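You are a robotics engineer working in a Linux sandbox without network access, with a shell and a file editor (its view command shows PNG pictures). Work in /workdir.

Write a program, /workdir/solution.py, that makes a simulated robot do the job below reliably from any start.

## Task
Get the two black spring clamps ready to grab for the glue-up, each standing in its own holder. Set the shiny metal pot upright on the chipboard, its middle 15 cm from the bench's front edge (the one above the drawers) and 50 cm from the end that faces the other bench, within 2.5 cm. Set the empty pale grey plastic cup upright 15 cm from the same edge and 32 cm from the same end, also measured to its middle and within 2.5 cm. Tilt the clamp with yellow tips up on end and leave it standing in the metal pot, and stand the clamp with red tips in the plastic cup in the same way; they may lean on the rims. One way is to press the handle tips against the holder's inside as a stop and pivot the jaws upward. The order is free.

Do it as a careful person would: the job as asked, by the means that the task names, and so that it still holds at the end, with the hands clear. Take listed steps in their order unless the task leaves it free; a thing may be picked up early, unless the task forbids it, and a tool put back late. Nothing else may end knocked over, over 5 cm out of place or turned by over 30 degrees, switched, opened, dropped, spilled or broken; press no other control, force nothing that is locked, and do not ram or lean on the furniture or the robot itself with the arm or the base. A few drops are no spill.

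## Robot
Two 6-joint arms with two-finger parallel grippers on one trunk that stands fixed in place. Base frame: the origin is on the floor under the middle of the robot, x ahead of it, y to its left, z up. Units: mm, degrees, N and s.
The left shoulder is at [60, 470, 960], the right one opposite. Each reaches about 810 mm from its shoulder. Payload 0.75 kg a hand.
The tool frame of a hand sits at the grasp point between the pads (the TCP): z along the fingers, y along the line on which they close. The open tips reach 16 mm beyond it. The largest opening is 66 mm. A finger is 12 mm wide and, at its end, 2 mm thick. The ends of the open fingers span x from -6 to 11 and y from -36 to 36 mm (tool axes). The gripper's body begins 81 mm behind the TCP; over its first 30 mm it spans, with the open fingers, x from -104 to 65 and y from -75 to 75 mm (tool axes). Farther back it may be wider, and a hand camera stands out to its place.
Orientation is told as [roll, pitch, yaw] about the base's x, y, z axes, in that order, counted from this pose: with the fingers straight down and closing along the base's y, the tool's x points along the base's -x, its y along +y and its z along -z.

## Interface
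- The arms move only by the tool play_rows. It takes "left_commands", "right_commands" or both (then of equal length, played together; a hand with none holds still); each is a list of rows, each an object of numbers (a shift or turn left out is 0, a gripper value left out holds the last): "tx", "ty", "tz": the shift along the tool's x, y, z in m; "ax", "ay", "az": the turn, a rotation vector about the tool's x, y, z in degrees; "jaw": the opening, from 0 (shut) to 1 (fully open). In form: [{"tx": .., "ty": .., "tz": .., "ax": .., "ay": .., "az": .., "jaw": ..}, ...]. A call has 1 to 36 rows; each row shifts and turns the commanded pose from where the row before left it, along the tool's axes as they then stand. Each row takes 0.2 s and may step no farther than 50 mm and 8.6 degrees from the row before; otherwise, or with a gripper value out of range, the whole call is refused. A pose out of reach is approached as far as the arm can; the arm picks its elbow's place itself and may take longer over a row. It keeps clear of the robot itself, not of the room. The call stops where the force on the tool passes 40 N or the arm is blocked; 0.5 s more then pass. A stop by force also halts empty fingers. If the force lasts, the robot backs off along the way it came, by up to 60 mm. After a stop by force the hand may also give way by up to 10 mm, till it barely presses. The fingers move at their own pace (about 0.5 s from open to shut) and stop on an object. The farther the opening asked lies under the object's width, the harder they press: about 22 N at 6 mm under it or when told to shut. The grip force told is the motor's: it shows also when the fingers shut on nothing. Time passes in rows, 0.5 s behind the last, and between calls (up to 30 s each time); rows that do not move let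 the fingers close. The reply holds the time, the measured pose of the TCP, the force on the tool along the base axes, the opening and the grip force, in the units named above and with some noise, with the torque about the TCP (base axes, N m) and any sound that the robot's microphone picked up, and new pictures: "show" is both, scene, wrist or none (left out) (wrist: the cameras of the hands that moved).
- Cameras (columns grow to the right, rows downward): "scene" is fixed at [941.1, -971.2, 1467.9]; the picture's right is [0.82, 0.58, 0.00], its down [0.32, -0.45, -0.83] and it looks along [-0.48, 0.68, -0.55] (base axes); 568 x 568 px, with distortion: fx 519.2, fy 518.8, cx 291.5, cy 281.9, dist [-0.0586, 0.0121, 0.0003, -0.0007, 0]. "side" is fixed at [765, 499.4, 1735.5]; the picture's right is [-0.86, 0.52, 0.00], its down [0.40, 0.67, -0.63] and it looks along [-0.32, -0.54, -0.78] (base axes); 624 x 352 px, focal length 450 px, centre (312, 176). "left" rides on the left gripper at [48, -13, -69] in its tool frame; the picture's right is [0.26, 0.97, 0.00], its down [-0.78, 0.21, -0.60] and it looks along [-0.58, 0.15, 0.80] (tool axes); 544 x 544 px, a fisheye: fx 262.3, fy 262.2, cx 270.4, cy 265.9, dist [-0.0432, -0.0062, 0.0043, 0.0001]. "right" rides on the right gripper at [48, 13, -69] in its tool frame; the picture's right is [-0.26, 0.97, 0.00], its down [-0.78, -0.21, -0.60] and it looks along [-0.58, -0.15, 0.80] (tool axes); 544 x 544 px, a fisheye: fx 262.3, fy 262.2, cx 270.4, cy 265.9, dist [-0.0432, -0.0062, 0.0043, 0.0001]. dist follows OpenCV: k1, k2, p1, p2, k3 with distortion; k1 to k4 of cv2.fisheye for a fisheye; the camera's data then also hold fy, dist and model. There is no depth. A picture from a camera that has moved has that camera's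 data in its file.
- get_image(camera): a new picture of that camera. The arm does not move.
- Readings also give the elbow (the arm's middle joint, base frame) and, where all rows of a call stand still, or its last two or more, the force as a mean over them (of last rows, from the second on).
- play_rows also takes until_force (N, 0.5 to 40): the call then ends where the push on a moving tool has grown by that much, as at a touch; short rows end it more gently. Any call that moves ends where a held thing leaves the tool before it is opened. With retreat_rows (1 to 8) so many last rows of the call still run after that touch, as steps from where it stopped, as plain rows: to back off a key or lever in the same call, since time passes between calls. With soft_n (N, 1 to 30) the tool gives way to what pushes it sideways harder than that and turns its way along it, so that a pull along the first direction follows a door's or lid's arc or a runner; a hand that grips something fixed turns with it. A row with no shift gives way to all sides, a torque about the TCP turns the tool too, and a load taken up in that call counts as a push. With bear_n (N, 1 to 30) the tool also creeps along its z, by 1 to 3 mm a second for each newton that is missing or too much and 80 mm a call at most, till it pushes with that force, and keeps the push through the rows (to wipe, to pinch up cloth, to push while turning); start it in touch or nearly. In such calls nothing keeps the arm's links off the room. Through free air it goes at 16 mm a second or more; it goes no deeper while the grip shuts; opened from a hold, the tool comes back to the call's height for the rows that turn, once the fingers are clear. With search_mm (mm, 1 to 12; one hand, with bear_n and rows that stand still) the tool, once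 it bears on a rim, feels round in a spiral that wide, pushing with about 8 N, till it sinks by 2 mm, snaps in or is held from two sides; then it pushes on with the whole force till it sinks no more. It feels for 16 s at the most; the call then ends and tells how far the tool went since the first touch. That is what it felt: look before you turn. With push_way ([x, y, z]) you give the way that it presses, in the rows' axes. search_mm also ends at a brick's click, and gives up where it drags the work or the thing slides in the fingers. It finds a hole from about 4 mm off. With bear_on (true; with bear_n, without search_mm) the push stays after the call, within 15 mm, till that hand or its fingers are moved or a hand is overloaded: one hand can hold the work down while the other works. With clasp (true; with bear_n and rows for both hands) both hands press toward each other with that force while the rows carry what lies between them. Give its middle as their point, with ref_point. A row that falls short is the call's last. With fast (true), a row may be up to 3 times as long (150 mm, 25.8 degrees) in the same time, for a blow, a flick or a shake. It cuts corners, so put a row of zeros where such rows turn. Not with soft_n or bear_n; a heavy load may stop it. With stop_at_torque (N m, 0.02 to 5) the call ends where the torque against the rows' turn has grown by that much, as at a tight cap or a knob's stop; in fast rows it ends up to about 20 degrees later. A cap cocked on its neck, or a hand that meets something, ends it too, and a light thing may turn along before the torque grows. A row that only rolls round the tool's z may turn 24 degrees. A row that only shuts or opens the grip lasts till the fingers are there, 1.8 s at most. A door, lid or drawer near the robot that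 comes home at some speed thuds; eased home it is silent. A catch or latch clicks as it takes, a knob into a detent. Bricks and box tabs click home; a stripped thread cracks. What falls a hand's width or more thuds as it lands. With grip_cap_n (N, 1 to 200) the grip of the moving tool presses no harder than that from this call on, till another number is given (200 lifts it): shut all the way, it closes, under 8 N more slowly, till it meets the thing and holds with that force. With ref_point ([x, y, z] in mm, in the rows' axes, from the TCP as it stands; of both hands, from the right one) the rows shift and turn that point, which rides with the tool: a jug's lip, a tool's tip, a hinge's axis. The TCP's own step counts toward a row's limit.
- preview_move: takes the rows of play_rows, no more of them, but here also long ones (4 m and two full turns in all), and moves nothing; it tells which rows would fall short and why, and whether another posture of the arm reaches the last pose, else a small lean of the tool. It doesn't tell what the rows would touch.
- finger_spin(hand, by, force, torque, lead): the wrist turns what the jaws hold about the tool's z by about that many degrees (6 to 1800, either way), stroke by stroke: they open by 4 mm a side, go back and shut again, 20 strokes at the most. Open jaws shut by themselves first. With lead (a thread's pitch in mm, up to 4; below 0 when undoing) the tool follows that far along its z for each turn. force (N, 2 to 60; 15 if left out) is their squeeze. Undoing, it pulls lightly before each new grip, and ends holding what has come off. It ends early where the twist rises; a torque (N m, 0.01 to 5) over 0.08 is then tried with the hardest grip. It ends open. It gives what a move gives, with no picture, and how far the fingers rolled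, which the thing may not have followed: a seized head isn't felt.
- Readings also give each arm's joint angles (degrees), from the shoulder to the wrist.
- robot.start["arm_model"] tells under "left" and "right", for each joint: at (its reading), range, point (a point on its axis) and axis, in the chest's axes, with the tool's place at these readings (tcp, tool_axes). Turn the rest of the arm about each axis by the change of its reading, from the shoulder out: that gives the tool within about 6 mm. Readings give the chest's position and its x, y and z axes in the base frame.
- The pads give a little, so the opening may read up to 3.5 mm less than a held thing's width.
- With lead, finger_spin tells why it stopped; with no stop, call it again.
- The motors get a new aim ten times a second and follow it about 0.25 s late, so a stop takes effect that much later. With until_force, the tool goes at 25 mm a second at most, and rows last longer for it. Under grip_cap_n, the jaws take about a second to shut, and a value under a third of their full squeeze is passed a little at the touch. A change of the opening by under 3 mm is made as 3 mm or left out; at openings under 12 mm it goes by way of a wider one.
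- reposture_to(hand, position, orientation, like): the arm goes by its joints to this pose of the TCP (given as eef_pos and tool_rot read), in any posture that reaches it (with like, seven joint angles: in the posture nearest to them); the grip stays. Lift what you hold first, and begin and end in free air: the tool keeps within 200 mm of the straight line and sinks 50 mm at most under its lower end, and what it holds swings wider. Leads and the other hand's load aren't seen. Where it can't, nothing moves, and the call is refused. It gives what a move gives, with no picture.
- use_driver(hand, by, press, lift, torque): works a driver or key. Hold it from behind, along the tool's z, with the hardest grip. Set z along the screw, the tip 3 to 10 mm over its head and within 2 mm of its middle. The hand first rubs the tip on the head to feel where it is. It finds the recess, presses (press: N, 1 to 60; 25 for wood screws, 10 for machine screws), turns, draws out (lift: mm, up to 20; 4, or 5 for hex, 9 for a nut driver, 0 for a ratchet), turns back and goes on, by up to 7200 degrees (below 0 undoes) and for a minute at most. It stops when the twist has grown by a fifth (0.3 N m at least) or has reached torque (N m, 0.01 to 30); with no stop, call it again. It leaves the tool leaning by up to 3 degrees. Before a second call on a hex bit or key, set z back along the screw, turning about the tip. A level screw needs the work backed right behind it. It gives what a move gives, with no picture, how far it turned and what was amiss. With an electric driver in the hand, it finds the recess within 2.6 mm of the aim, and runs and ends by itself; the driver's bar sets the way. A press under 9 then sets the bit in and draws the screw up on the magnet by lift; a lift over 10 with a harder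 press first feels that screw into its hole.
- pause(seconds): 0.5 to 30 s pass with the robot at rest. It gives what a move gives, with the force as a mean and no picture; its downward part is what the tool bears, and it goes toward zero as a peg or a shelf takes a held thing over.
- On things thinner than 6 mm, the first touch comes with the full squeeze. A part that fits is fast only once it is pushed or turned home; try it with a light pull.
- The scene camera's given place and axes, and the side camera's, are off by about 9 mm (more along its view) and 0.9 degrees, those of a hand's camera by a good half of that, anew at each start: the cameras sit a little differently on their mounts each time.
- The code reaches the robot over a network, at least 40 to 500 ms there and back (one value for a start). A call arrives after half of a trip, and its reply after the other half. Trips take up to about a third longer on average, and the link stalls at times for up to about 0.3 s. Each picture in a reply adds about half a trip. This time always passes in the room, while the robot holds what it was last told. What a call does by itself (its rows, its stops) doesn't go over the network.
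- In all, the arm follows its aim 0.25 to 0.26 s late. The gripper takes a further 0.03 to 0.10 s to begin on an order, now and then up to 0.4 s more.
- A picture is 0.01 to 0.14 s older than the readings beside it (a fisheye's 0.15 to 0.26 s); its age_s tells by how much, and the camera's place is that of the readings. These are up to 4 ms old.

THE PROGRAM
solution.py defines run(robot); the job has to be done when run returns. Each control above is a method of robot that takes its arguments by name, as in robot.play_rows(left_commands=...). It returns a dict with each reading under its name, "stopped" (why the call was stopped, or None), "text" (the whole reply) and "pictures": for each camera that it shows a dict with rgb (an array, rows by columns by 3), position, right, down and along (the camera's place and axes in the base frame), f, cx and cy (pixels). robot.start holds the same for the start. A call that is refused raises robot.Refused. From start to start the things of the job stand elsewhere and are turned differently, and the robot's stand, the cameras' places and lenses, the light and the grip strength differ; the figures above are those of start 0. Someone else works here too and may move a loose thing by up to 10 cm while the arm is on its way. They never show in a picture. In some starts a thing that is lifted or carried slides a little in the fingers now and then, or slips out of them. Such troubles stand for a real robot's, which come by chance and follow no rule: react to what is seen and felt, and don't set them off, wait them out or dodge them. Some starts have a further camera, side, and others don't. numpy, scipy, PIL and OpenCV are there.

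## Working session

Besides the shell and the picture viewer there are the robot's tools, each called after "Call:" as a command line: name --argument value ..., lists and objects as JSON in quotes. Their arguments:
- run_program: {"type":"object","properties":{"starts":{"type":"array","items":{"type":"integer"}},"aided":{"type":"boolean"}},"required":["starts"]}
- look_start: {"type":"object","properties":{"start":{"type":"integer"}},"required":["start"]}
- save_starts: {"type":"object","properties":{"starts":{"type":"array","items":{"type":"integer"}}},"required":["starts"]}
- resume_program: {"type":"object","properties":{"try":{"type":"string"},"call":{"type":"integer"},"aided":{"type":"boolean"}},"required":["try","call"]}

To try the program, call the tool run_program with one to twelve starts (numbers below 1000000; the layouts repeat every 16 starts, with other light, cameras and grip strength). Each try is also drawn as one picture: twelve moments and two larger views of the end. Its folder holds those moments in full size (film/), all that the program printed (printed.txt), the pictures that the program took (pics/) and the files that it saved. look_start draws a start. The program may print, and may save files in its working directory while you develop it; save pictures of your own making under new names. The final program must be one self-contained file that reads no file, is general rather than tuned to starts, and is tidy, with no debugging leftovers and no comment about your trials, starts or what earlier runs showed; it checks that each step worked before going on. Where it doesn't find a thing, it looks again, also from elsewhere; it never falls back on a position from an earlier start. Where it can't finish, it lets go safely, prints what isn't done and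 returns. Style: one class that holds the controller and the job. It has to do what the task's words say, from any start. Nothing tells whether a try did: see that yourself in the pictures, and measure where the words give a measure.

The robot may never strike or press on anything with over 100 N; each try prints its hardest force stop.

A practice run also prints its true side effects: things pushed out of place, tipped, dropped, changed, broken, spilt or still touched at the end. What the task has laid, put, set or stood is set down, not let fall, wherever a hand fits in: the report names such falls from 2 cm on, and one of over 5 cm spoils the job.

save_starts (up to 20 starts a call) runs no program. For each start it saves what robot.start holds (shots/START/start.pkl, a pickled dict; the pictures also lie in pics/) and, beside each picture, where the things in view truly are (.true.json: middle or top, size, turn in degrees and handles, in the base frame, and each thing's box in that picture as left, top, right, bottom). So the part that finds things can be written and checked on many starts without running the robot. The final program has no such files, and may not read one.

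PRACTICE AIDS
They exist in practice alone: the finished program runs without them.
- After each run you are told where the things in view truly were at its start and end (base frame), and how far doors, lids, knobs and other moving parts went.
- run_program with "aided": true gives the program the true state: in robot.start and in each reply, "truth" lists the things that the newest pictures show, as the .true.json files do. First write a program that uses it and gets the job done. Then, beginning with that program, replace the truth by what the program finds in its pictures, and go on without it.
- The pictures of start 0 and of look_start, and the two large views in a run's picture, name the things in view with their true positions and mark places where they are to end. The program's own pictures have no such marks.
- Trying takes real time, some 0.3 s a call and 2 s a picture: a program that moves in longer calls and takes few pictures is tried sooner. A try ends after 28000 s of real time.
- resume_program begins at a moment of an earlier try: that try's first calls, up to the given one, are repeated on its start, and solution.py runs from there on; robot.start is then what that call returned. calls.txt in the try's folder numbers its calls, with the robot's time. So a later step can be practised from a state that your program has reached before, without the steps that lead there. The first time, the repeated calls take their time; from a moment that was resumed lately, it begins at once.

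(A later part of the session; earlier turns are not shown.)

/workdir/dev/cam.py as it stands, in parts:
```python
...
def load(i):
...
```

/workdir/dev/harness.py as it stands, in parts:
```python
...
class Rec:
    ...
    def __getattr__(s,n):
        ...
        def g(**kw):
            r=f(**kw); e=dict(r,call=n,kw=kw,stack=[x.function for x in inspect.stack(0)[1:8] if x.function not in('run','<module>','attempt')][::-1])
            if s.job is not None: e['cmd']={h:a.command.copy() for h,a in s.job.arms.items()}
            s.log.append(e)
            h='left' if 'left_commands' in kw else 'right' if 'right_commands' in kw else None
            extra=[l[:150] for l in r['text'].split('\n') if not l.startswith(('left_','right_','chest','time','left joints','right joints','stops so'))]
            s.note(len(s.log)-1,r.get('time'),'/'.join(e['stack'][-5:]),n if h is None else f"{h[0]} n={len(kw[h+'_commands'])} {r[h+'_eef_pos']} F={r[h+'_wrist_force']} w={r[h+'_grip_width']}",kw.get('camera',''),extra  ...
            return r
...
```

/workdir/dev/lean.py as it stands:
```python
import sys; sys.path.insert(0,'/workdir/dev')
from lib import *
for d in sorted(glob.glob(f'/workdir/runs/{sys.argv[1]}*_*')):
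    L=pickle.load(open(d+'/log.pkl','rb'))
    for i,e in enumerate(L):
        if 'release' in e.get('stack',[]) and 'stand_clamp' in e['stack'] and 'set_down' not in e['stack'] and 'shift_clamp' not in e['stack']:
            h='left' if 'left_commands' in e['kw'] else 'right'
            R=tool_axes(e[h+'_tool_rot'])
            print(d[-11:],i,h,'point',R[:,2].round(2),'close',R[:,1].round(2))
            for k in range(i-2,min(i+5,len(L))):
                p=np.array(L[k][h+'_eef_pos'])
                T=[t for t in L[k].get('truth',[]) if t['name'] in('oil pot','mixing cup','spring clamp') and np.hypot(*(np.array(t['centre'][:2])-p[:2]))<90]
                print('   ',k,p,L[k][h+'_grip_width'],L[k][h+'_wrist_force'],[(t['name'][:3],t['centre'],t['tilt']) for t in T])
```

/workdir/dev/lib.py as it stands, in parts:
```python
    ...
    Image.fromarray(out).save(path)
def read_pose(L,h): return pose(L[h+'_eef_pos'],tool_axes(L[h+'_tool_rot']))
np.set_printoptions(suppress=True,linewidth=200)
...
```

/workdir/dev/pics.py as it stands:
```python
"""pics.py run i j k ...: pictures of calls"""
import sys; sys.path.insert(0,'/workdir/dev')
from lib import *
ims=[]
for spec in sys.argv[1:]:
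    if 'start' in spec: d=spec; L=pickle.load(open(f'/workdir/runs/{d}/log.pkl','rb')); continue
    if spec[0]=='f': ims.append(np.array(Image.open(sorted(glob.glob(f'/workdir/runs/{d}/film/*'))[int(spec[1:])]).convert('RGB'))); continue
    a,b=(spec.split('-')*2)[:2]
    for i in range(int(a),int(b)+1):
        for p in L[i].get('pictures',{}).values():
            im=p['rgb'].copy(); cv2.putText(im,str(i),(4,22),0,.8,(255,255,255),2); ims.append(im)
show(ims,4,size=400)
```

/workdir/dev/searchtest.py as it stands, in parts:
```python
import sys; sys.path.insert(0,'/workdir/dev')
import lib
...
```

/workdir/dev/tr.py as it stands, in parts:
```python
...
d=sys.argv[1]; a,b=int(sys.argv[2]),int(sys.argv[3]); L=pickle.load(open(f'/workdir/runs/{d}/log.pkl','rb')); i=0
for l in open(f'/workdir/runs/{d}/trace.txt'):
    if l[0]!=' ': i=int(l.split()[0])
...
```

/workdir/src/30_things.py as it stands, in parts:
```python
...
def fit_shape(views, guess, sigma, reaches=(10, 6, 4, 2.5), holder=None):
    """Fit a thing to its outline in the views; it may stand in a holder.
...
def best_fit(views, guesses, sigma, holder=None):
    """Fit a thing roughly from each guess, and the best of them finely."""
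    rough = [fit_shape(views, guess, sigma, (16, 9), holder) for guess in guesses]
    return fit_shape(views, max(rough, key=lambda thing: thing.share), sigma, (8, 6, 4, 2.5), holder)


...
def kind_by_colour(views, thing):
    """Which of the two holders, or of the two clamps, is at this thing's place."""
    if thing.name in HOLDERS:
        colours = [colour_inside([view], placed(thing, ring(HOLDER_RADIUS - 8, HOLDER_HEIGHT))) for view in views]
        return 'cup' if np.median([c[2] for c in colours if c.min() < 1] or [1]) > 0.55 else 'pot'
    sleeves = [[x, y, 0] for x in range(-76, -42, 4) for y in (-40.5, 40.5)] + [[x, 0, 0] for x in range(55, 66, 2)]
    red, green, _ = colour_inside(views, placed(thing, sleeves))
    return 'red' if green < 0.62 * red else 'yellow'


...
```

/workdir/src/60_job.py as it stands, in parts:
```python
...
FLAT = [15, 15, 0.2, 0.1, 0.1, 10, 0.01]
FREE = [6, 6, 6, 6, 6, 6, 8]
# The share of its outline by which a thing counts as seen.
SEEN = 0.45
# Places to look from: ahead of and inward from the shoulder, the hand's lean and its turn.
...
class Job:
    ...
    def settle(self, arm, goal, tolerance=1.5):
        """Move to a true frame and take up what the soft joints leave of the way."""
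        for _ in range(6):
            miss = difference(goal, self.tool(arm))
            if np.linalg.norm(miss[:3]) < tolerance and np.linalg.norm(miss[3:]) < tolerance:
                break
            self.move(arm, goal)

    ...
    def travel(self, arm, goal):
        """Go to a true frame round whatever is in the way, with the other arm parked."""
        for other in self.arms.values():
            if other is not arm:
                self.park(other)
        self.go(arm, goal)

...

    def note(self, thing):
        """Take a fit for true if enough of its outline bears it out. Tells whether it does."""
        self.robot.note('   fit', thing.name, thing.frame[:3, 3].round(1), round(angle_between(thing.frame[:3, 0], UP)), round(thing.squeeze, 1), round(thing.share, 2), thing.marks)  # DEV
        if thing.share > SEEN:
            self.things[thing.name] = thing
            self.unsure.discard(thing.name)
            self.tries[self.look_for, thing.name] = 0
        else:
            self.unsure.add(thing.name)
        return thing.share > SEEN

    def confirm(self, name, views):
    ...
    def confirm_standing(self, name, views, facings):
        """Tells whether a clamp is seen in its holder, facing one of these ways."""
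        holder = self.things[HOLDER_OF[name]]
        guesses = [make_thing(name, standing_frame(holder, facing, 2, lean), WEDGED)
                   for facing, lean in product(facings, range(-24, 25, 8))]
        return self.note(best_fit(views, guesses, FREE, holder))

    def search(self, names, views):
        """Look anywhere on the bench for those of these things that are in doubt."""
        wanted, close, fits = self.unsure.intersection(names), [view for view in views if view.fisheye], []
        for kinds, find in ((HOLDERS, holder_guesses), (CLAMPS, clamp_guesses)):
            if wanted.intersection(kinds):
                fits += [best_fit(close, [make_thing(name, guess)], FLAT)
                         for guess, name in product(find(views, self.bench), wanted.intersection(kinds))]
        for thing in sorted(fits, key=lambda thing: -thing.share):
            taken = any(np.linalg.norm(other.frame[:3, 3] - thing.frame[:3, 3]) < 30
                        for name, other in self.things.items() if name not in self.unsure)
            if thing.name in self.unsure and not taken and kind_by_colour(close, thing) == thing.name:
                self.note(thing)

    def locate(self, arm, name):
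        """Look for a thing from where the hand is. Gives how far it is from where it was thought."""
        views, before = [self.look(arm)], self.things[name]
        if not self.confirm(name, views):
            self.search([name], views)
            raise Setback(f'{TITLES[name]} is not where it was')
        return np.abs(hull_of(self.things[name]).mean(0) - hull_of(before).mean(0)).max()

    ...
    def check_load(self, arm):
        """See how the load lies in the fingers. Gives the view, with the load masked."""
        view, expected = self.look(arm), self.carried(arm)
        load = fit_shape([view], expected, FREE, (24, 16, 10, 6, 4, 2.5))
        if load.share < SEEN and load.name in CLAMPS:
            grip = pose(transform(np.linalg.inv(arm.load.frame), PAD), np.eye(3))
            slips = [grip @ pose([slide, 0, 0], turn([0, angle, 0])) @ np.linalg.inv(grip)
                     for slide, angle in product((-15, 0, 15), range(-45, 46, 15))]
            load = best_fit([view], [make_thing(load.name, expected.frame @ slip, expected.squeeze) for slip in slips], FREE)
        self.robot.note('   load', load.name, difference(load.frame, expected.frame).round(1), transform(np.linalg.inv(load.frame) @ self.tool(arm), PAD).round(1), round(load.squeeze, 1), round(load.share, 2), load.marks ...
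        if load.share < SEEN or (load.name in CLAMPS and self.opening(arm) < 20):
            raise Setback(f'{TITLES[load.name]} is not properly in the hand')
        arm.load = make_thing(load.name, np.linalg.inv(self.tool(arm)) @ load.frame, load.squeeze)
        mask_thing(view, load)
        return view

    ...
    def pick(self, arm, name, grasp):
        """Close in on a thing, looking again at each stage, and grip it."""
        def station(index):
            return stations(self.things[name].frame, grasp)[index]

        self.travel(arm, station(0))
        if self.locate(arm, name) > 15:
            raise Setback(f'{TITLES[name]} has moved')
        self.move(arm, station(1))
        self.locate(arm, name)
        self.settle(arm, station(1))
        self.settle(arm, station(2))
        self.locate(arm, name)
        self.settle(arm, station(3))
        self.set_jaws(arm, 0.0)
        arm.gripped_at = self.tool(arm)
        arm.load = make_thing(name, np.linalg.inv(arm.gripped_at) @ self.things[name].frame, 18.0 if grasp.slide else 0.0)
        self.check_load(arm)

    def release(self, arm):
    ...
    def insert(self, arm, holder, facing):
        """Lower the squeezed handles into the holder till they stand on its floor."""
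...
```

```bash
cd /workdir; export OMP_NUM_THREADS=1 OPENBLAS_NUM_THREADS=1; cat > dev/sub.py <<'E'
def sub(f,a,b):
    f=[g for g in __import__('glob').glob('/workdir/src/*.py') if f in g][0]
    s=open(f).read(); assert s.count(a)==1,(f,a,s.count(a)); open(f,'w').write(s.replace(a,b))
E
python - <<'E'
import sys; sys.path.insert(0,'dev')
from sub import sub
sub('30_',"or [1]) > 0.55","or [1]) > 0.5")
sub('60_',"""# The share of its outline by which a thing counts as seen.
SEEN = 0.45""","""# The share of its outline that has to be borne out for a thing to count as seen. More is asked
# where a chance likeness is to be feared.
SEEN, PLAINLY_SEEN = 0.45, 0.58""")
sub('60_',"def note(self, thing):","def note(self, thing, least=SEEN):")
sub('60_',"""        if thing.share > SEEN:
            self.things[thing.name] = thing
            self.unsure.discard(thing.name)
            self.tries[self.look_for, thing.name] = 0
        else:
            self.unsure.add(thing.name)
        return thing.share > SEEN
""","""        if thing.share < least:
            self.unsure.add(thing.name)
            return False
        self.things[thing.name] = thing
        self.unsure.discard(thing.name)
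        self.tries[self.look_for, thing.name] = 0
        return True
""")
sub('60_',"return self.note(best_fit(views, guesses, FREE, holder))","return self.note(best_fit(views, guesses, FREE, holder), SEEN if len(facings) == 1 else PLAINLY_SEEN)")
sub('60_',"""            if thing.name in self.unsure and not taken and kind_by_colour(close, thing) == thing.name:
                self.note(thing)
""","""            if thing.name in self.unsure and not taken and kind_by_colour(close, thing) == thing.name:
                if not self.note(thing, PLAINLY_SEEN if thing.name in HOLDERS else SEEN) and thing.share > 0.35:
                    self.things.setdefault(thing.name, thing)
""")
sub('60_',"""        load = fit_shape([view], expected, FREE, (24, 16, 10, 6, 4, 2.5))""","""        load = fit_shape([view], expected, FREE if expected.name in CLAMPS else PINCHED, (24, 16, 10, 6, 4, 2.5))""")
sub('60_',"FREE = [6, 6, 6, 6, 6, 6, 8]\n","FREE = [6, 6, 6, 6, 6, 6, 8]\nPINCHED = [3, 3, 3, 2, 2, 0.01, 0.01]\n")
sub('60_',"""        self.travel(arm, station(0))
        if self.locate""","""        tolerance = 1.5 if name in CLAMPS else 3
        self.travel(arm, station(0))
        if self.locate""")
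sub('60_',"""        self.settle(arm, station(1))
        self.settle(arm, station(2))
        self.locate(arm, name)
        self.settle(arm, station(3))""","""        self.settle(arm, station(1), tolerance)
        self.settle(arm, station(2), tolerance)
        self.locate(arm, name)
        self.settle(arm, station(3), tolerance)""")
sub('60_',"""18.0 if grasp.slide else 0.0)
        self.check_load(arm)""","""18.0 if grasp.slide else 0.0)
        if name in CLAMPS:
            self.check_load(arm)""")
E
cat > dev/summ.py <<'E'
import sys; sys.path.insert(0,'/workdir/dev')
from lib import *
import re,os
for d in sorted(glob.glob(f'/workdir/runs/{sys.argv[1]}_*'),key=lambda d:int(d.split('start')[1])):
    T=open(d+'/trace.txt').read().split('\n'); i=0; low=[]; sq=[]; slid=[]; err=[]; F=0; noreg=[]
    for k,l in enumerate(T):
        w=l.split()
        if not w: continue
        if l[0]!=' ': i=int(w[0]); cur=l
        elif w[0]=='fit' and float(w[-2])<.65: low.append(f'{i}:{w[1][0]}{w[-2]}/{w[-1]}')
        elif w[0]=='load':
            ch=np.array(re.findall(r'\[(.*?)\]',l)[0].split(),float); F=w[-1]
            if float(w[-3])<.6: low.append(f'{i}:L{w[1][0]}{w[-3]}/{w[-2]}')
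            if 'insert' in cur: sq.append(round(float(w[-4])))
            if np.abs(ch).max()>5: slid.append(f'{i}:{w[1][0]}{ch.round().astype(int)}')
        elif w[0]=='lower': err.append(np.array(re.findall(r'\[(.*)\]',l)[0].split(),float)[:3])
        elif w[0]=='reg' and w[1]!='-' and int(w[1].strip('(,'))<30: noreg.append(f'{i}:{w[1]}{w[2]}')
    print(os.path.basename(d),'F',F,'sq',sq[::2],'err',len(err) and np.abs(err).max(0),'low',*low,'slid',*slid,'noreg',*noreg)
    for l in T:
        if re.search(r"\[['\"]",l) and 'taken' not in l: print('     ',re.sub('/follow/play|F=\[.*?\]','',l)[:230])
E
```

```text
(no output)
```

Call:
run_program --starts '[30,32,33,34,35,36,37,38]' --aided true

```text
start 30: the program ran to its end; ended at 285 s after 144 calls; force stops 0; side effects: none; picture: runs/016_start30/film.png
truly, at the start (base frame, mm): oil pot middle [385.0, -146.0, 890.0], turned -114.0 degrees; chipboard outfeed top [335.0, -105.0, 860.0], turned 90.0 degrees; mixing cup middle [443.0, 377.0, 890.0], turned -119.0 degrees; spring clamp middle [311.0, -307.0, 873.0], turned -150.0 degrees; spring clamp middle [229.0, 221.0, 872.0], turned -80.0 degrees; short lattice strip middle [522.0, 113.0, 862.0], turned 88.0 degrees; short lattice strip middle [563.0, 123.0, 862.0], turned 94.0 degrees; sanding block middle [580.0, 295.0, 875.0], turned -174.0 degrees; short lattice strip middle [604.0, 114.0, 862.0], turned 94.0 degrees; glue brush middle [615.0, 250.0, 865.0], turned 178.0 degrees; pencil middle [621.0, 215.0, 864.0], turned 174.0 degrees; short lattice strip middle [576.0, -210.0, 867.0], turned 90.0 degrees; short lattice strip middle [645.0, 120.0, 862.0], turned 91.0 degrees; short lattice strip middle [611.0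, -210.0, 867.0], turned 90.0 degrees; glue dish middle [610.0, 385.0, 879.0], turned 90.0 degrees
truly, at the end (base frame, mm): oil pot middle [342.0, -49.0, 890.0], turned -120.0 degrees; chipboard outfeed top [335.0, -105.0, 860.0], turned 90.0 degrees; mixing cup middle [341.0, 129.0, 890.0], turned -153.0 degrees; spring clamp middle [330.0, -17.0, 937.0], turned 79.0 degrees; spring clamp middle [360.0, 120.0, 940.0], turned 9.0 degrees; pencil middle [566.0, -446.0, 864.0], turned 152.0 degrees; glue dish middle [610.0, 385.0, 879.0], turned 90.0 degrees; sanding block middle [580.0, 295.0, 875.0], turned -174.0 degrees; glue brush middle [615.0, 250.0, 865.0], turned 178.0 degrees; short lattice strip middle [576.0, -210.0, 867.0], turned 90.0 degrees; pencil middle [621.0, 215.0, 864.0], turned 174.0 degrees; short lattice strip middle [611.0, -210.0, 867.0], turned 90.0 degrees; scorched stile middle [705.0, -315.0, 866.0], turned 92.0 degrees
truly, parts that move: top bench drawer slides from 0 (shut) to 380 (open) mm: 0 at the start, 0 to 0 on the way, 0 at the end
survey
place_holder pot
place_holder cup
stand_clamp yellow
stand_clamp red
stand_clamp red
look_for pot
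Both clamps stand in their holders.

start 32: the program ran to its end; ended at 334 s after 185 calls; force stops 0; side effects: none; picture: runs/016_start32/film.png
truly, at the start (base frame, mm): oil pot middle [508.0, -195.0, 890.0], turned -154.0 degrees; chipboard outfeed top [435.0, -205.0, 860.0], turned 90.0 degrees; mixing cup middle [512.0, 89.0, 890.0], turned 66.0 degrees; spring clamp middle [328.0, -227.0, 873.0], turned 98.0 degrees; spring clamp middle [400.0, 272.0, 872.0], turned -87.0 degrees; short lattice strip middle [622.0, 13.0, 862.0], turned 88.0 degrees
truly, at the end (base frame, mm): oil pot middle [438.0, -150.0, 890.0], turned -157.0 degrees; chipboard outfeed top [435.0, -205.0, 860.0], turned 90.0 degrees; mixing cup middle [437.0, 27.0, 890.0], turned 61.0 degrees; spring clamp middle [417.0, -152.0, 940.0], turned 179.0 degrees; spring clamp middle [459.0, 25.0, 941.0], turned 31.0 degrees; pencil middle [666.0, -546.0, 864.0], turned 152.0 degrees; short lattice strip middle [676.0, -310.0, 867.0], turned 90.0 degrees
truly, parts that move: top bench drawer slides from 0 (shut) to 380 (open) mm: 0 at the start, 0 to 0 on the way, 0 at the end
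survey
look_for cup
place_holder pot
Setback: the metal pot is not where it was.
place_holder pot
place_holder cup
stand_clamp yellow
stand_clamp yellow
stand_clamp red
look_for pot
Both clamps stand in their holders.

start 33: the program ran to its end; ended at 460 s after 227 calls; force stops 0; side effects: none; picture: runs/016_start33/film.png
truly, at the start (base frame, mm): oil pot middle [466.0, -272.0, 890.0], turned -27.0 degrees; chipboard outfeed top [385.0, -155.0, 860.0], turned 90.0 degrees; mixing cup middle [487.0, 316.0, 890.0], turned 23.0 degrees; spring clamp middle [295.0, -270.0, 873.0], turned -170.0 degrees; spring clamp middle [303.0, 278.0, 872.0], turned -164.0 degrees; short lattice strip middle [572.0, 63.0, 862.0], turned 89.0 degrees; pencil middle [616.0, -495.0, 864.0], turned 152.0 degrees; short lattice strip middle [613.0, 73.0, 862.0], turned 94.0 degrees
truly, at the end (base frame, mm): oil pot middle [389.0, -97.0, 890.0], turned 5.0 degrees; chipboard outfeed top [385.0, -155.0, 860.0], turned 90.0 degrees; mixing cup middle [388.0, 81.0, 890.0], turned -17.0 degrees; spring clamp middle [368.0, -93.0, 941.0], turned -163.0 degrees; spring clamp middle [409.0, 82.0, 940.0], turned 45.0 degrees; pencil middle [616.0, -495.0, 864.0], turned 152.0 degrees; glue dish middle [660.0, 335.0, 879.0], turned 90.0 degrees; short lattice strip middle [626.0, -260.0, 867.0], turned 90.0 degrees; sanding block middle [630.0, 245.0, 875.0], turned -174.0 degrees; short lattice strip middle [661.0, -260.0, 867.0], turned 90.0 degrees; short lattice strip middle [696.0, -260.0, 867.0], turned 90.0 degrees
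survey
place_holder pot
place_holder cup
stand_clamp yellow
Setback: the right arm stopped short (stopped in row 5 (right hand): the held thing left the tool; the commanded pose is now the measured one).
look_for yellow
stand_clamp yellow
stand_clamp red
Setback: the left arm stopped short (stopped in row 8 (left hand): the held thing left the tool; the commanded pose is now the measured one).
look_for red
stand_clamp red
Setback: the clamp with red tips lies badly in the fingers.
look_for red
stand_clamp red
Setback: the plastic cup is not where it was.
look_for cup
look_for red
stand_clamp red
look_for pot
Both clamps stand in their holders.

start 34: the program ran to its end; ended at 284 s after 142 calls; force stops 0; side effects: none; picture: runs/016_start34/film.png
truly, at the start (base frame, mm): oil pot middle [464.0, -299.0, 890.0], turned -104.0 degrees; chipboard outfeed top [385.0, -155.0, 860.0], turned 90.0 degrees; mixing cup middle [449.0, 248.0, 890.0], turned -115.0 degrees; spring clamp middle [317.0, -256.0, 873.0], turned 71.0 degrees; spring clamp middle [292.0, 291.0, 872.0], turned 50.0 degrees; short lattice strip middle [572.0, 63.0, 862.0], turned 89.0 degrees; short lattice strip middle [613.0, 73.0, 862.0], turned 94.0 degrees
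truly, at the end (base frame, mm): oil pot middle [389.0, -99.0, 890.0], turned -74.0 degrees; chipboard outfeed top [385.0, -155.0, 860.0], turned 90.0 degrees; mixing cup middle [388.0, 81.0, 890.0], turned -114.0 degrees; spring clamp middle [372.0, -113.0, 940.0], turned -98.0 degrees; spring clamp middle [389.0, 103.0, 940.0], turned 114.0 degrees; pencil middle [616.0, -495.0, 864.0], turned 152.0 degrees; glue dish middle [660.0, 335.0, 879.0], turned 90.0 degrees; short lattice strip middle [626.0, -260.0, 867.0], turned 90.0 degrees; sanding block middle [630.0, 245.0, 875.0], turned -174.0 degrees; short lattice strip middle [661.0, -260.0, 867.0], turned 90.0 degrees
survey
place_holder pot
place_holder cup
stand_clamp yellow
stand_clamp yellow
stand_clamp red
look_for pot
Both clamps stand in their holders.

start 35: the program ran to its end; ended at 260 s after 139 calls; force stops 0; side effects: none; picture: runs/016_start35/film.png
truly, at the start (base frame, mm): oil pot middle [386.0, -322.0, 890.0], turned -172.0 degrees; chipboard outfeed top [335.0, -155.0, 860.0], turned 90.0 degrees; mixing cup middle [423.0, 102.0, 890.0], turned 121.0 degrees; spring clamp middle [246.0, -337.0, 873.0], turned 29.0 degrees; spring clamp middle [240.0, 196.0, 872.0], turned -95.0 degrees; short lattice strip middle [522.0, 63.0, 862.0], turned 89.0 degrees; short lattice strip middle [563.0, 73.0, 862.0], turned 94.0 degrees; short lattice strip middle [604.0, 64.0, 862.0], turned 94.0 degrees; short lattice strip middle [576.0, -260.0, 867.0], turned 90.0 degrees; pencil middle [621.0, 165.0, 864.0], turned 174.0 degrees; sanding block middle [580.0, 245.0, 875.0], turned -174.0 degrees; short lattice strip middle [611.0, -260.0, 867.0], turned 90.0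 degrees; glue brush middle [615.0, 200.0, 865.0], turned 178.0 degrees; short lattice strip middle [645.0, 70.0, 862.0], turned 91.0 degrees; long lattice strip middle [654.0, -38.0, 862.0], turned -178.0 degrees; short lattice strip middle [646.0, -260.0, 867.0], turned 90.0 degrees
truly, at the end (base frame, mm): oil pot middle [338.0, -94.0, 890.0], turned -139.0 degrees; chipboard outfeed top [335.0, -155.0, 860.0], turned 90.0 degrees; mixing cup middle [338.0, 83.0, 890.0], turned 95.0 degrees; spring clamp middle [322.0, -109.0, 940.0], turned -103.0 degrees; spring clamp middle [352.0, 67.0, 940.0], turned -18.0 degrees; pencil middle [566.0, -495.0, 864.0], turned 152.0 degrees; sanding block middle [580.0, 245.0, 875.0], turned -174.0 degrees; short lattice strip middle [576.0, -260.0, 867.0], turned 90.0 degrees; short lattice strip middle [611.0, -260.0, 867.0], turned 90.0 degrees; glue brush middle [615.0, 200.0, 865.0], turned 178.0 degrees; short lattice strip middle [646.0, -260.0, 867.0], turned 90.0 degrees; scorched stile middle [705.0, -365.0, 866.0], turned 92.0 degrees; long lattice strip middle [680.0, -277.0, 867.0], turned -180.0 degrees; pencil middle [621.0, 165.0, 864.0], turned 174.0 degrees
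survey
place_holder pot
place_holder cup
stand_clamp yellow
stand_clamp red
stand_clamp red
look_for pot
Both clamps stand in their holders.

start 36: the program ran to its end; ended at 239 s after 107 calls; force stops 0; side effects: none; picture: runs/016_start36/film.png
truly, at the start (base frame, mm): oil pot middle [433.0, -157.0, 890.0], turned -25.0 degrees; chipboard outfeed top [385.0, -105.0, 860.0], turned 90.0 degrees; mixing cup middle [504.0, 167.0, 890.0], turned 19.0 degrees; spring clamp middle [306.0, -285.0, 873.0], turned 164.0 degrees; spring clamp middle [370.0, 277.0, 872.0], turned -175.0 degrees; short lattice strip middle [572.0, 113.0, 862.0], turned 89.0 degrees; short lattice strip middle [613.0, 123.0, 862.0], turned 94.0 degrees; short lattice strip middle [626.0, -210.0, 867.0], turned 90.0 degrees; short lattice strip middle [654.0, 114.0, 862.0], turned 94.0 degrees
truly, at the end (base frame, mm): oil pot middle [394.0, -51.0, 890.0], turned 8.0 degrees; chipboard outfeed top [385.0, -105.0, 860.0], turned 90.0 degrees; mixing cup middle [387.0, 123.0, 890.0], turned 12.0 degrees; spring clamp middle [372.0, -51.0, 940.0], turned -138.0 degrees; spring clamp middle [407.0, 132.0, 940.0], turned 43.0 degrees; pencil middle [616.0, -445.0, 864.0], turned 152.0 degrees; glue dish middle [660.0, 385.0, 879.0], turned 90.0 degrees; sanding block middle [630.0, 295.0, 875.0], turned -174.0 degrees; glue brush middle [665.0, 250.0, 865.0], turned 178.0 degrees; short lattice strip middle [626.0, -210.0, 867.0], turned 90.0 degrees
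survey
place_holder pot
place_holder cup
stand_clamp yellow
stand_clamp red
look_for pot
Both clamps stand in their holders.

start 37: the program ran to its end; ended at 256 s after 110 calls; force stops 0; side effects: none; picture: runs/016_start37/film.png
truly, at the start (base frame, mm): oil pot middle [466.0, -124.0, 890.0], turned -3.0 degrees; chipboard outfeed top [385.0, -155.0, 860.0], turned 90.0 degrees; mixing cup middle [436.0, 191.0, 890.0], turned 24.0 degrees; spring clamp middle [357.0, -374.0, 873.0], turned 149.0 degrees; spring clamp middle [274.0, 243.0, 872.0], turned 75.0 degrees; short lattice strip middle [572.0, 63.0, 862.0], turned 88.0 degrees; sanding block middle [630.0, 245.0, 875.0], turned -174.0 degrees; short lattice strip middle [613.0, 73.0, 862.0], turned 94.0 degrees; glue brush middle [665.0, 200.0, 865.0], turned 178.0 degrees; pencil middle [671.0, 165.0, 864.0], turned 174.0 degrees; short lattice strip middle [654.0, 64.0, 862.0], turned 94.0 degrees; glue dish middle [660.0, 335.0, 879.0], turned 90.0 degrees
truly, at the end (base frame, mm): oil pot middle [391.0, -98.0, 890.0], turned -8.0 degrees; chipboard outfeed top [385.0, -155.0, 860.0], turned 90.0 degrees; mixing cup middle [390.0, 83.0, 890.0], turned -10.0 degrees; spring clamp middle [370.0, -101.0, 940.0], turned -126.0 degrees; spring clamp middle [395.0, 103.0, 941.0], turned 70.0 degrees; pencil middle [616.0, -496.0, 864.0], turned 152.0 degrees; glue dish middle [660.0, 335.0, 879.0], turned 90.0 degrees; short lattice strip middle [626.0, -260.0, 867.0], turned 90.0 degrees; sanding block middle [630.0, 245.0, 875.0], turned -174.0 degrees; short lattice strip middle [661.0, -260.0, 867.0], turned 90.0 degrees
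survey
place_holder pot
place_holder cup
stand_clamp yellow
stand_clamp red
look_for pot
Both clamps stand in their holders.

start 38: the program ran to its end; ended at 383 s after 186 calls; force stops 0; side effects: none; picture: runs/016_start38/film.png
truly, at the start (base frame, mm): oil pot middle [505.0, -87.0, 890.0], turned -7.0 degrees; chipboard outfeed top [435.0, -155.0, 860.0], turned 90.0 degrees; mixing cup middle [458.0, 322.0, 890.0], turned 8.0 degrees; spring clamp middle [504.0, -223.0, 873.0], turned 3.0 degrees; spring clamp middle [356.0, 197.0, 872.0], turned -165.0 degrees; pencil middle [666.0, -496.0, 864.0], turned 152.0 degrees; short lattice strip middle [622.0, 63.0, 862.0], turned 88.0 degrees
truly, at the end (base frame, mm): oil pot middle [439.0, -99.0, 890.0], turned -11.0 degrees; chipboard outfeed top [435.0, -155.0, 860.0], turned 90.0 degrees; mixing cup middle [443.0, 77.0, 890.0], turned 6.0 degrees; spring clamp middle [431.0, -132.0, 935.0], turned -71.0 degrees; spring clamp middle [464.0, 77.0, 940.0], turned 25.0 degrees; pencil middle [666.0, -496.0, 864.0], turned 152.0 degrees; glue dish middle [710.0, 335.0, 879.0], turned 90.0 degrees; short lattice strip middle [676.0, -260.0, 867.0], turned 90.0 degrees; sanding block middle [680.0, 245.0, 875.0], turned -174.0 degrees
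survey
place_holder pot
place_holder cup
stand_clamp yellow
stand_clamp yellow
stand_clamp red
look_for pot
Both clamps stand in their holders.
```

```bash
cd /workdir; export OMP_NUM_THREADS=1 OPENBLAS_NUM_THREADS=1; python dev/summ.py 016; python dev/lean.py 016 | grep -A8 -E "start(30|38) .* right" | cut -c1-150; grep -n "left the tool" runs/016_start33/trace.txt | cut -c1-20
```

```text
016_start30 F 32.5 sq [22, 23] err [1.6 1.2 4.7] low slid 67:y[  4  13  -2 -22   7   5] noreg
016_start32 F 31.2 sq [23, 19] err [1.5 1.4 2.9] low 17:c0.56/28 17:c0.3/34 17:c0.2/16 17:c0.04/10 22:p0.02/63 184:y0.63/116 slid noreg
016_start33 F 19.8 sq [17, 6, 16, 14] err [2.3 1.  2.2] low 137:Lr0.25/157 141:r0.09/172 179:c0.0/0 186:r0.0/0 186:r0.46/151 slid 51:c[ -7  -1 -10   1   3   0] 81:y[  7  -7 -25  -4  -2   7] 137:r[  7  18  24 -22  40 -15] 155:r[ 0  2 -8  4  0  0] 173:r[ -1 -23  -9  38  -1   0] noreg
      80 162.4 stand_clamp/travel/go r n=28 [298.8, -235.1, 907.9]  w=0.0  ['stopped in row 5 (right hand): the held thing left the tool; the commanded pose is now the measured one']
      136 263.1 stand_clamp/travel/go l n=29 [297.7, 276.1, 934.2]  w=0.0  ['stopped in row 8 (left hand): the held thing left the tool; the commanded pose is now the measured one']
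016_start34 F 20.6 sq [13, 16] err [0.8 1.  2.5] low slid noreg
016_start35 F 31.6 sq [23, 23] err [2.4 1.3 2.6] low 16:r0.47/415 96:r0.64/388 120:Lr0.59/423 slid 66:y[-4  5  1 -6 -5 -3] noreg
016_start36 F 21.0 sq [18, 17] err [2.  0.9 1.7] low slid noreg
016_start37 F 21.1 sq [18, 15] err [1.  1.2 1.7] low 109:y0.64/118 slid noreg
016_start38 F 24.8 sq [21, 21] err [1.4 1.5 8. ] low 115:Ly0.58/400 slid 56:c[-3  2 -8  2  2  0] 115:y[ -5  10  -1 -15  -7   6] noreg
016_start30 92 right point [0.38 0.92 0.01] close [-0.92  0.38  0.01]
    90 [353.2 -72.7 938.1] 52.4 [-3.3, -2.0, 16.7] [('oil', [343.0, -47.0, 890.0], 1), ('spr', [322.0, -46.0, 947.0], 92)]
    91 [353.7 -72.6 938. ] 52.4 [3.3, 4.2, 17.0] [('oil', [344.0, -47.0, 890.0], 0), ('spr', [322.0, -45.0, 948.0], 92)]
    92 [355.  -73.6 937.4] 65.7 [2.7, 1.9, 21.0] [('oil', [343.0, -48.0, 891.0], 1), ('spr', [327.0, -27.0, 942.0], 77)]
    93 [352.2 -75.4 956. ] 65.7 [6.0, 8.0, -11.7] [('oil', [342.0, -49.0, 890.0], 0), ('spr', [330.0, -17.0, 937.0], 66)]
    94 [ 328.5 -139.2  995.3] 65.7 [9.9, 9.8, -8.8] []
    95 [ 335.9 -372.8 1049.2] 65.7 [-0.9, 1.8, -8.8] []
    96 [ 339.2 -468.5 1066.3] 65.7 [0.0, 1.0, -10.1] []
016_start30 137 left point [-0.5  -0.75 -0.43] close [ 0.84 -0.55 -0.01]
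--
016_start38 142 right point [-0.46  0.88 -0.13] close [-0.89 -0.46  0.01]
    140 [ 448.6 -112.3  955.5] 52.7 [10.2, 3.9, -7.2] [('oil', [438.0, -99.0, 890.0], 0), ('spr', [421.0, -109.0, 961.0], 91)]
    141 [ 450.2 -110.6  938.7] 53.0 [-1.8, -2.2, 8.5] [('oil', [438.0, -99.0, 890.0], 0), ('spr', [422.0, -108.0, 944.0], 91)]
    142 [ 450.2 -110.6  938.8] 66.0 [-1.5, -0.6, 0.5] [('oil', [439.0, -98.0, 890.0], 0), ('spr', [421.0, -110.0, 942.0], 93)]
    143 [ 449.8 -110.9  953.3] 66.0 [5.9, 3.5, -7.6] [('oil', [439.0, -98.0, 890.0], 0), ('spr', [424.0, -115.0, 941.0], 98)]
    144 [ 479.5 -173.1 1000. ] 66.0 [3.1, 2.1, -7.0] [('oil', [439.0, -98.0, 890.0], 0), ('spr', [426.0, -119.0, 940.0], 102)]
    145 [ 439.  -156.2 1085.7] 66.0 [8.2, 3.9, -0.5] [('oil', [439.0, -99.0, 890.0], 0), ('spr', [428.0, -125.0, 939.0], 107)]
    146 [ 438.9 -156.2 1086.1] 66.0 [9.2, 4.5, -0.7] [('oil', [439.0, -99.0, 890.0], 0), ('spr', [429.0, -127.0, 938.0], 110)]
016_start38 178 left point [-0.   -0.91 -0.41] close [ 1.   -0.02  0.04]
112:80 162.4 stand_c
200:136 263.1 stand_/workdir/dev/summ.py:20: SyntaxWarning: invalid escape sequence '\['
  if re.search(r"\[['\"]",l) and 'taken' not in l: print('     ',re.sub('/follow/play|F=\[.*?\]','',l)[:230])
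```

```bash
cd /workdir; export OMP_NUM_THREADS=1 OPENBLAS_NUM_THREADS=1; sed -i "s#re.sub('/follow#re.sub(r'/follow#" dev/summ.py; cat > dev/tr.py <<'E'
"""tr.py run first last: trace with truth of the things near the hand"""
import sys; sys.path.insert(0,'/workdir/dev')
from lib import *
import re
d=sys.argv[1]; a,b=int(sys.argv[2]),int(sys.argv[3]); L=pickle.load(open(f'/workdir/runs/{d}/log.pkl','rb')); i=0
for l in open(f'/workdir/runs/{d}/trace.txt'):
    if l[0]!=' ': i=int(l.split()[0])
    if a<=i<=b:
        if l.startswith('   reg'): continue
        if l[0]==' ': print(re.sub(r' +',' ',l.rstrip())[:130]); continue
        if 'settle' in l and "['" not in l and len(sys.argv)<5: continue
        l=re.sub(r'/follow/play|/look/take_picture/play|/play|^(?<=\d) [\d.]+| n=\d+','',l.rstrip())
        h='left' if 'left_commands' in L[i]['kw'] else 'right'; p=np.array(L[i].get(h+'_eef_pos',[0,0,0]))
        T=[(t['name'].split()[1][:3],[int(c) for c in t['centre']],t['tilt']) for t in L[i].get('truth',[]) if t['name'] in('oil pot','mixing cup','spring clamp') and np.hypot(*(t['centre']-p)[:2])<130]
        print(l[:130].replace(', ',','),str(T).replace("'",'').replace(', ',','))
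E
python dev/tr.py 016_start33 78 88; echo ...; python dev/tr.py 016_start33 134 143;echo ...; python dev/tr.py 016_start33 152 192; python dev/pics.py 016_start33 81 137 155 173 179 181-186
```

```text
78 159.3 stand_clamp/pick/set_jaws r [299.7,-236.9,882.5] F=[1.4,2.2,-0.5] w=56.8 [(cla,[303,-267,873],2)]
79 160.2 pick/check_load r [299.6,-237.0,882.5] F=[0.2,2.6,0.5] w=56.8 [(cla,[303,-267,873],2)]
 load yellow [ 4.3 1.9 0.6 1. -0.6 0.4] [-22.7 -0.1 2.4] 14.6 0.73 418 20.2
80 162.4 stand_clamp/travel/go r [298.8,-235.1,907.9] F=[3.2,3.8,1.2] w=0.0  ['stopped in row 5 (right hand): the held thing l [(cla,[304,-270,873],2)]
81 163.3 still_holds/check_load r [298.7,-235.0,907.8] F=[3.0,0.9,0.4] w=0.0 [(cla,[304,-270,873],2)]
 load yellow [ 6.7 -6.6 -24.6 -4.4 -1.8 7.2] [-16.4 -4.2 26.5] -0.0 0.91 163 15.6
82 165.1 recover/release/set_jaws r [298.4,-234.6,907.6] F=[2.4,2.6,1.2] w=66.0 [(cla,[304,-270,873],2)]
83 167.8 recover/rise/move r [298.6,-237.3,982.7] F=[0.2,1.1,-9.4] w=66.0 [(cla,[304,-270,873],2)]
84 172.7 look_for/travel/go r [312.5,-290.6,1080.9] F=[-11.5,-3.2,-8.4] w=66.0 [(cla,[304,-270,873],2)]
85 173.6 look_for r [312.7,-290.6,1081.1] F=[-10.8,-2.5,-6.6] w=66.0 [(cla,[304,-270,873],2)]
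 fit yellow [ 288.4 -249.7 872.7] 90 0.0 0.82 163
86 179.8 pick/travel/go r [278.3,-241.0,951.6] F=[6.8,12.1,0.9] w=66.0 [(cla,[304,-270,873],2)]
87 180.7 pick/locate r [278.3,-240.9,951.5] F=[6.9,11.3,0.8] w=66.0 [(cla,[304,-270,873],2)]
 fit yellow [ 289.1 -250. 873.2] 89 -0.0 0.75 264
88 183.0 stand_clamp/pick/move r [278.9,-241.8,915.8] F=[-0.4,2.8,7.5] w=66.0 [(cla,[304,-270,873],2)]
...
134 259.3 stand_clamp/pick/set_jaws l [310.2,304.3,880.3] F=[9.0,-12.1,0.0] w=58.4 [(cla,[305,282,872],3)]
135 260.2 pick/check_load l [310.1,304.4,880.3] F=[8.0,-10.7,-0.7] w=58.2 [(cla,[305,282,872],3)]
 load red [-0.1 3. 0.1 0.9 -0.7 -1.6] [-25.1 0.3 0.1] 12.9 0.65 457 18.0
136 263.1 stand_clamp/travel/go l [297.7,276.1,934.2] F=[3.6,-2.3,2.6] w=0.0  ['stopped in row 8 (left hand): the held thing l [(cla,[333,297,872],2)]
137 264.0 still_holds/check_load l [297.7,276.1,934.1] F=[1.9,-1.7,2.3] w=0.0 [(cla,[333,297,872],2)]
 load red [ 7.3 18.5 24.4 -22.5 40. -14.7] [-33.6 6.6 -6.1] 21.7 0.25 157 15.9
138 266.1 recover/release/set_jaws l [297.9,276.2,934.1] F=[1.8,-2.7,2.3] w=66.0 [(cla,[333,297,872],2)]
139 268.4 recover/rise/move l [297.4,276.5,982.6] F=[1.7,-0.1,-11.4] w=66.0 [(cla,[333,297,872],2)]
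140 272.7 look_for/travel/go l [306.4,313.8,1084.1] F=[-11.8,1.5,-7.5] w=66.0 [(cla,[333,297,872],2)]
141 273.6 look_for l [306.6,313.8,1084.4] F=[-11.3,0.5,-7.9] w=66.0 [(cla,[333,297,872],2)]
 fit red [269.8 256.4 872.5] 92 0.0 0.09 172
 fit red [316.3 313.7 872.8] 90 0.0 0.81 155
142 280.3 pick/travel/go l [312.8,311.9,950.5] F=[9.9,-10.6,-0.4] w=66.0 [(cla,[333,297,872],2)]
143 281.2 pick/locate l [312.7,312.0,950.4] F=[10.1,-10.4,1.2] w=66.0 [(cla,[333,297,872],2)]
 fit red [316.7 314.2 873.4] 89 0.0 0.84 285
...
152 293.3 stand_clamp/pick/set_jaws l [339.2,320.9,880.7] F=[-7.7,6.5,0.8] w=56.4 [(cla,[336,298,872],2)]
153 294.2 pick/check_load l [339.3,320.9,880.7] F=[-7.9,6.9,0.1] w=56.4 [(cla,[336,298,872],2)]
 load red [-0.1 -1.1 0.1 -0.5 -0.8 -0.4] [-26.1 -0.1 0.4] 16.3 0.71 456 19.4
154 300.7 stand_clamp/travel/go l [387.8,86.0,1000.1] F=[3.3,-0.9,5.9] w=59.1 [(cup,[389,81,890],0),(cla,[411,83,1002],87)]
155 301.6 insert/check_load l [387.8,86.1,999.6] F=[0.9,-1.4,6.0] w=59.3 [(cup,[389,81,890],0),(cla,[411,84,1002],87)]
 load red [ 0.3 2.1 -7.9 3.6 0.4 -0.1] [-18. -0.3 -2.8] 6.5 0.79 470 21.3
 fit cup [383.5 80.6 858.9] 91 0.0 0.88 44
156 302.7 still_holds/check_load l [387.9,86.3,999.2] F=[1.3,-1.1,4.9] w=59.3 [(cup,[389,81,890],0),(cla,[411,84,1001],87)]
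 load red [-0. -0. -0. 0. 0. 0.] [-18. -0.3 -2.8] 6.5 0.77 470 21.5
157 308.7 put_back/travel/go l [341.1,320.0,897.1] F=[1.4,-1.7,7.8] w=59.1 [(cla,[344,298,892],3)]
158 310.4 recover/put_back/move l [341.4,319.7,881.9] F=[-0.5,-2.4,8.0] w=59.1 [(cla,[344,298,876],3)]
159 312.8 recover/release/set_jaws l [341.3,319.8,881.6] F=[0.6,-0.9,1.2] w=66.0 [(cla,[346,299,872],2)]
160 316.4 recover/rise/move l [340.7,319.3,981.8] F=[1.7,-0.7,-10.3] w=66.0 [(cla,[346,299,872],2)]
161 321.3 look_for/travel/go l [327.8,368.5,1086.4] F=[1.2,-0.6,-9.8] w=66.0 [(cla,[346,299,872],2)]
162 322.1 look_for l [327.9,368.6,1086.8] F=[1.7,-2.1,-8.3] w=66.0 [(cla,[346,299,872],2)]
 fit red [329.7 315.6 871.6] 90 0.0 0.92 166
163 328.3 pick/travel/go l [327.2,313.5,951.3] F=[1.6,-0.9,7.5] w=66.0 [(cla,[346,299,872],2)]
164 329.2 pick/locate l [327.1,313.6,951.0] F=[0.7,-0.6,7.1] w=66.0 [(cla,[346,299,872],2)]
 fit red [329.9 316.6 873.4] 89 0.0 0.86 279
165 331.4 stand_clamp/pick/move l [326.2,315.2,915.3] F=[-0.3,-2.8,8.0] w=66.0 [(cla,[346,299,872],2)]
166 332.3 pick/locate l [326.5,315.6,914.8] F=[-1.1,-2.1,6.6] w=66.0 [(cla,[346,299,872],2)]
 fit red [329.9 316.6 873.2] 89 0.0 0.79 356
168 335.1 pick/locate l [327.3,316.7,882.9] F=[-0.4,-1.2,8.0] w=66.0 [(cla,[346,299,872],2)]
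 fit red [329.8 316.6 873.2] 89 0.0 0.71 436
170 338.5 stand_clamp/pick/set_jaws l [354.3,323.9,881.2] F=[-7.8,6.0,0.7] w=56.4 [(cla,[351,301,872],1)]
171 339.4 pick/check_load l [354.6,323.4,881.2] F=[-3.6,1.2,3.3] w=56.3 [(cla,[351,301,872],1)]
 load red [ 2. -0.5 0.5 -1.5 -1.4 -0.1] [-25.9 -0.2 1. ] 16.4 0.73 461 19.2
172 345.9 stand_clamp/travel/go l [384.7,85.2,996.9] F=[2.3,-1.9,4.8] w=56.8 [(cup,[389,81,890],0),(cla,[407,63,1000],52)]
173 346.8 insert/check_load l [384.8,85.0,996.6] F=[1.9,-1.7,4.8] w=56.8 [(cup,[389,81,890],0),(cla,[407,63,1000],52)]
 load red [ -0.9 -22.9 -9.2 38.2 -1.3 0. ] [-28.1 0.2 8.3] 15.4 0.64 412 19.3
 fit cup [385. 80.6 859.3] 90 0.0 0.68 34
179 355.0 insert/check_load l [387.2,97.6,986.8] F=[5.0,-2.7,-9.6] w=56.8 [(cup,[389,81,890],0),(cla,[410,82,1002],91)]
 load red [-0. 0.2 0.1 0.2 -0.1 0.1] [-28.2 0.2 8. ] 15.7 0.69 413 19.0
 fit cup [385. 80.6 859.3] 90 0.0 0.0 0
180 356.1 still_holds/check_load l [386.8,97.7,987.1] F=[4.5,-2.5,-9.3] w=56.8 [(cup,[389,81,890],0),(cla,[410,82,1002],91)]
 load red [-0. -0. -0. -0. 0. 0.1] [-28.2 0.2 8. ] 15.7 0.68 412 18.7
181 363.6 put_back/travel/go l [355.4,323.2,958.1] F=[1.4,0.0,6.9] w=56.8 [(cla,[357,302,933],38)]
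182 365.5 recover/put_back/move l [356.9,322.7,941.6] F=[1.2,-0.4,8.6] w=56.8 [(cla,[358,302,917],38)]
183 367.8 recover/release/set_jaws l [356.7,322.8,940.4] F=[-0.8,-2.8,0.9] w=66.0 [(cla,[385,318,872],2)]
184 369.7 recover/rise/move l [356.7,321.6,982.1] F=[1.5,1.3,-10.2] w=66.0 [(cla,[385,318,872],2)]
185 374.6 look_for/travel/go l [362.9,129.3,1080.2] F=[-11.1,12.6,-9.6] w=66.0 [(cup,[389,81,890],0)]
186 375.5 look_for l [363.0,129.1,1080.4] F=[-11.1,10.7,-8.2] w=66.0 [(cup,[389,81,890],0)]
 fit cup [386.1 81.2 861.4] 90 0.0 0.97 64
 fit red [343. 318.5 873. ] 90 0.0 0.0 0
 fit red [357.4 118.2 980.8] 20 -13.9 0.46 151
187 382.4 look_for/travel/go l [301.2,348.8,1084.1] F=[8.7,-5.8,4.6] w=66.0 [(cla,[385,318,872],2)]
188 383.2 look_for l [301.1,348.9,1084.0] F=[9.0,-5.6,3.8] w=66.0 [(cla,[385,318,872],2)]
 fit red [366.6 332.4 866.4] 93 -0.0 0.65 158
189 389.4 pick/travel/go l [363.7,329.0,944.6] F=[2.2,-1.0,6.4] w=66.0 [(cla,[385,318,872],2)]
190 390.3 pick/locate l [363.5,329.1,944.4] F=[1.2,-1.9,5.8] w=66.0 [(cla,[385,318,872],2)]
 fit red [369.9 336. 873.5] 89 0.0 0.85 292
191 392.4 stand_clamp/pick/move l [366.6,334.1,915.1] F=[0.4,-2.9,6.3] w=66.0 [(cla,[385,318,872],2)]
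192 393.2 pick/locate l [366.5,334.5,914.6] F=[-0.5,-1.9,7.3] w=66.0 [(cla,[385,318,872],2)]
 fit red [369.8 336. 873.1] 89 0.0 0.78 356
```

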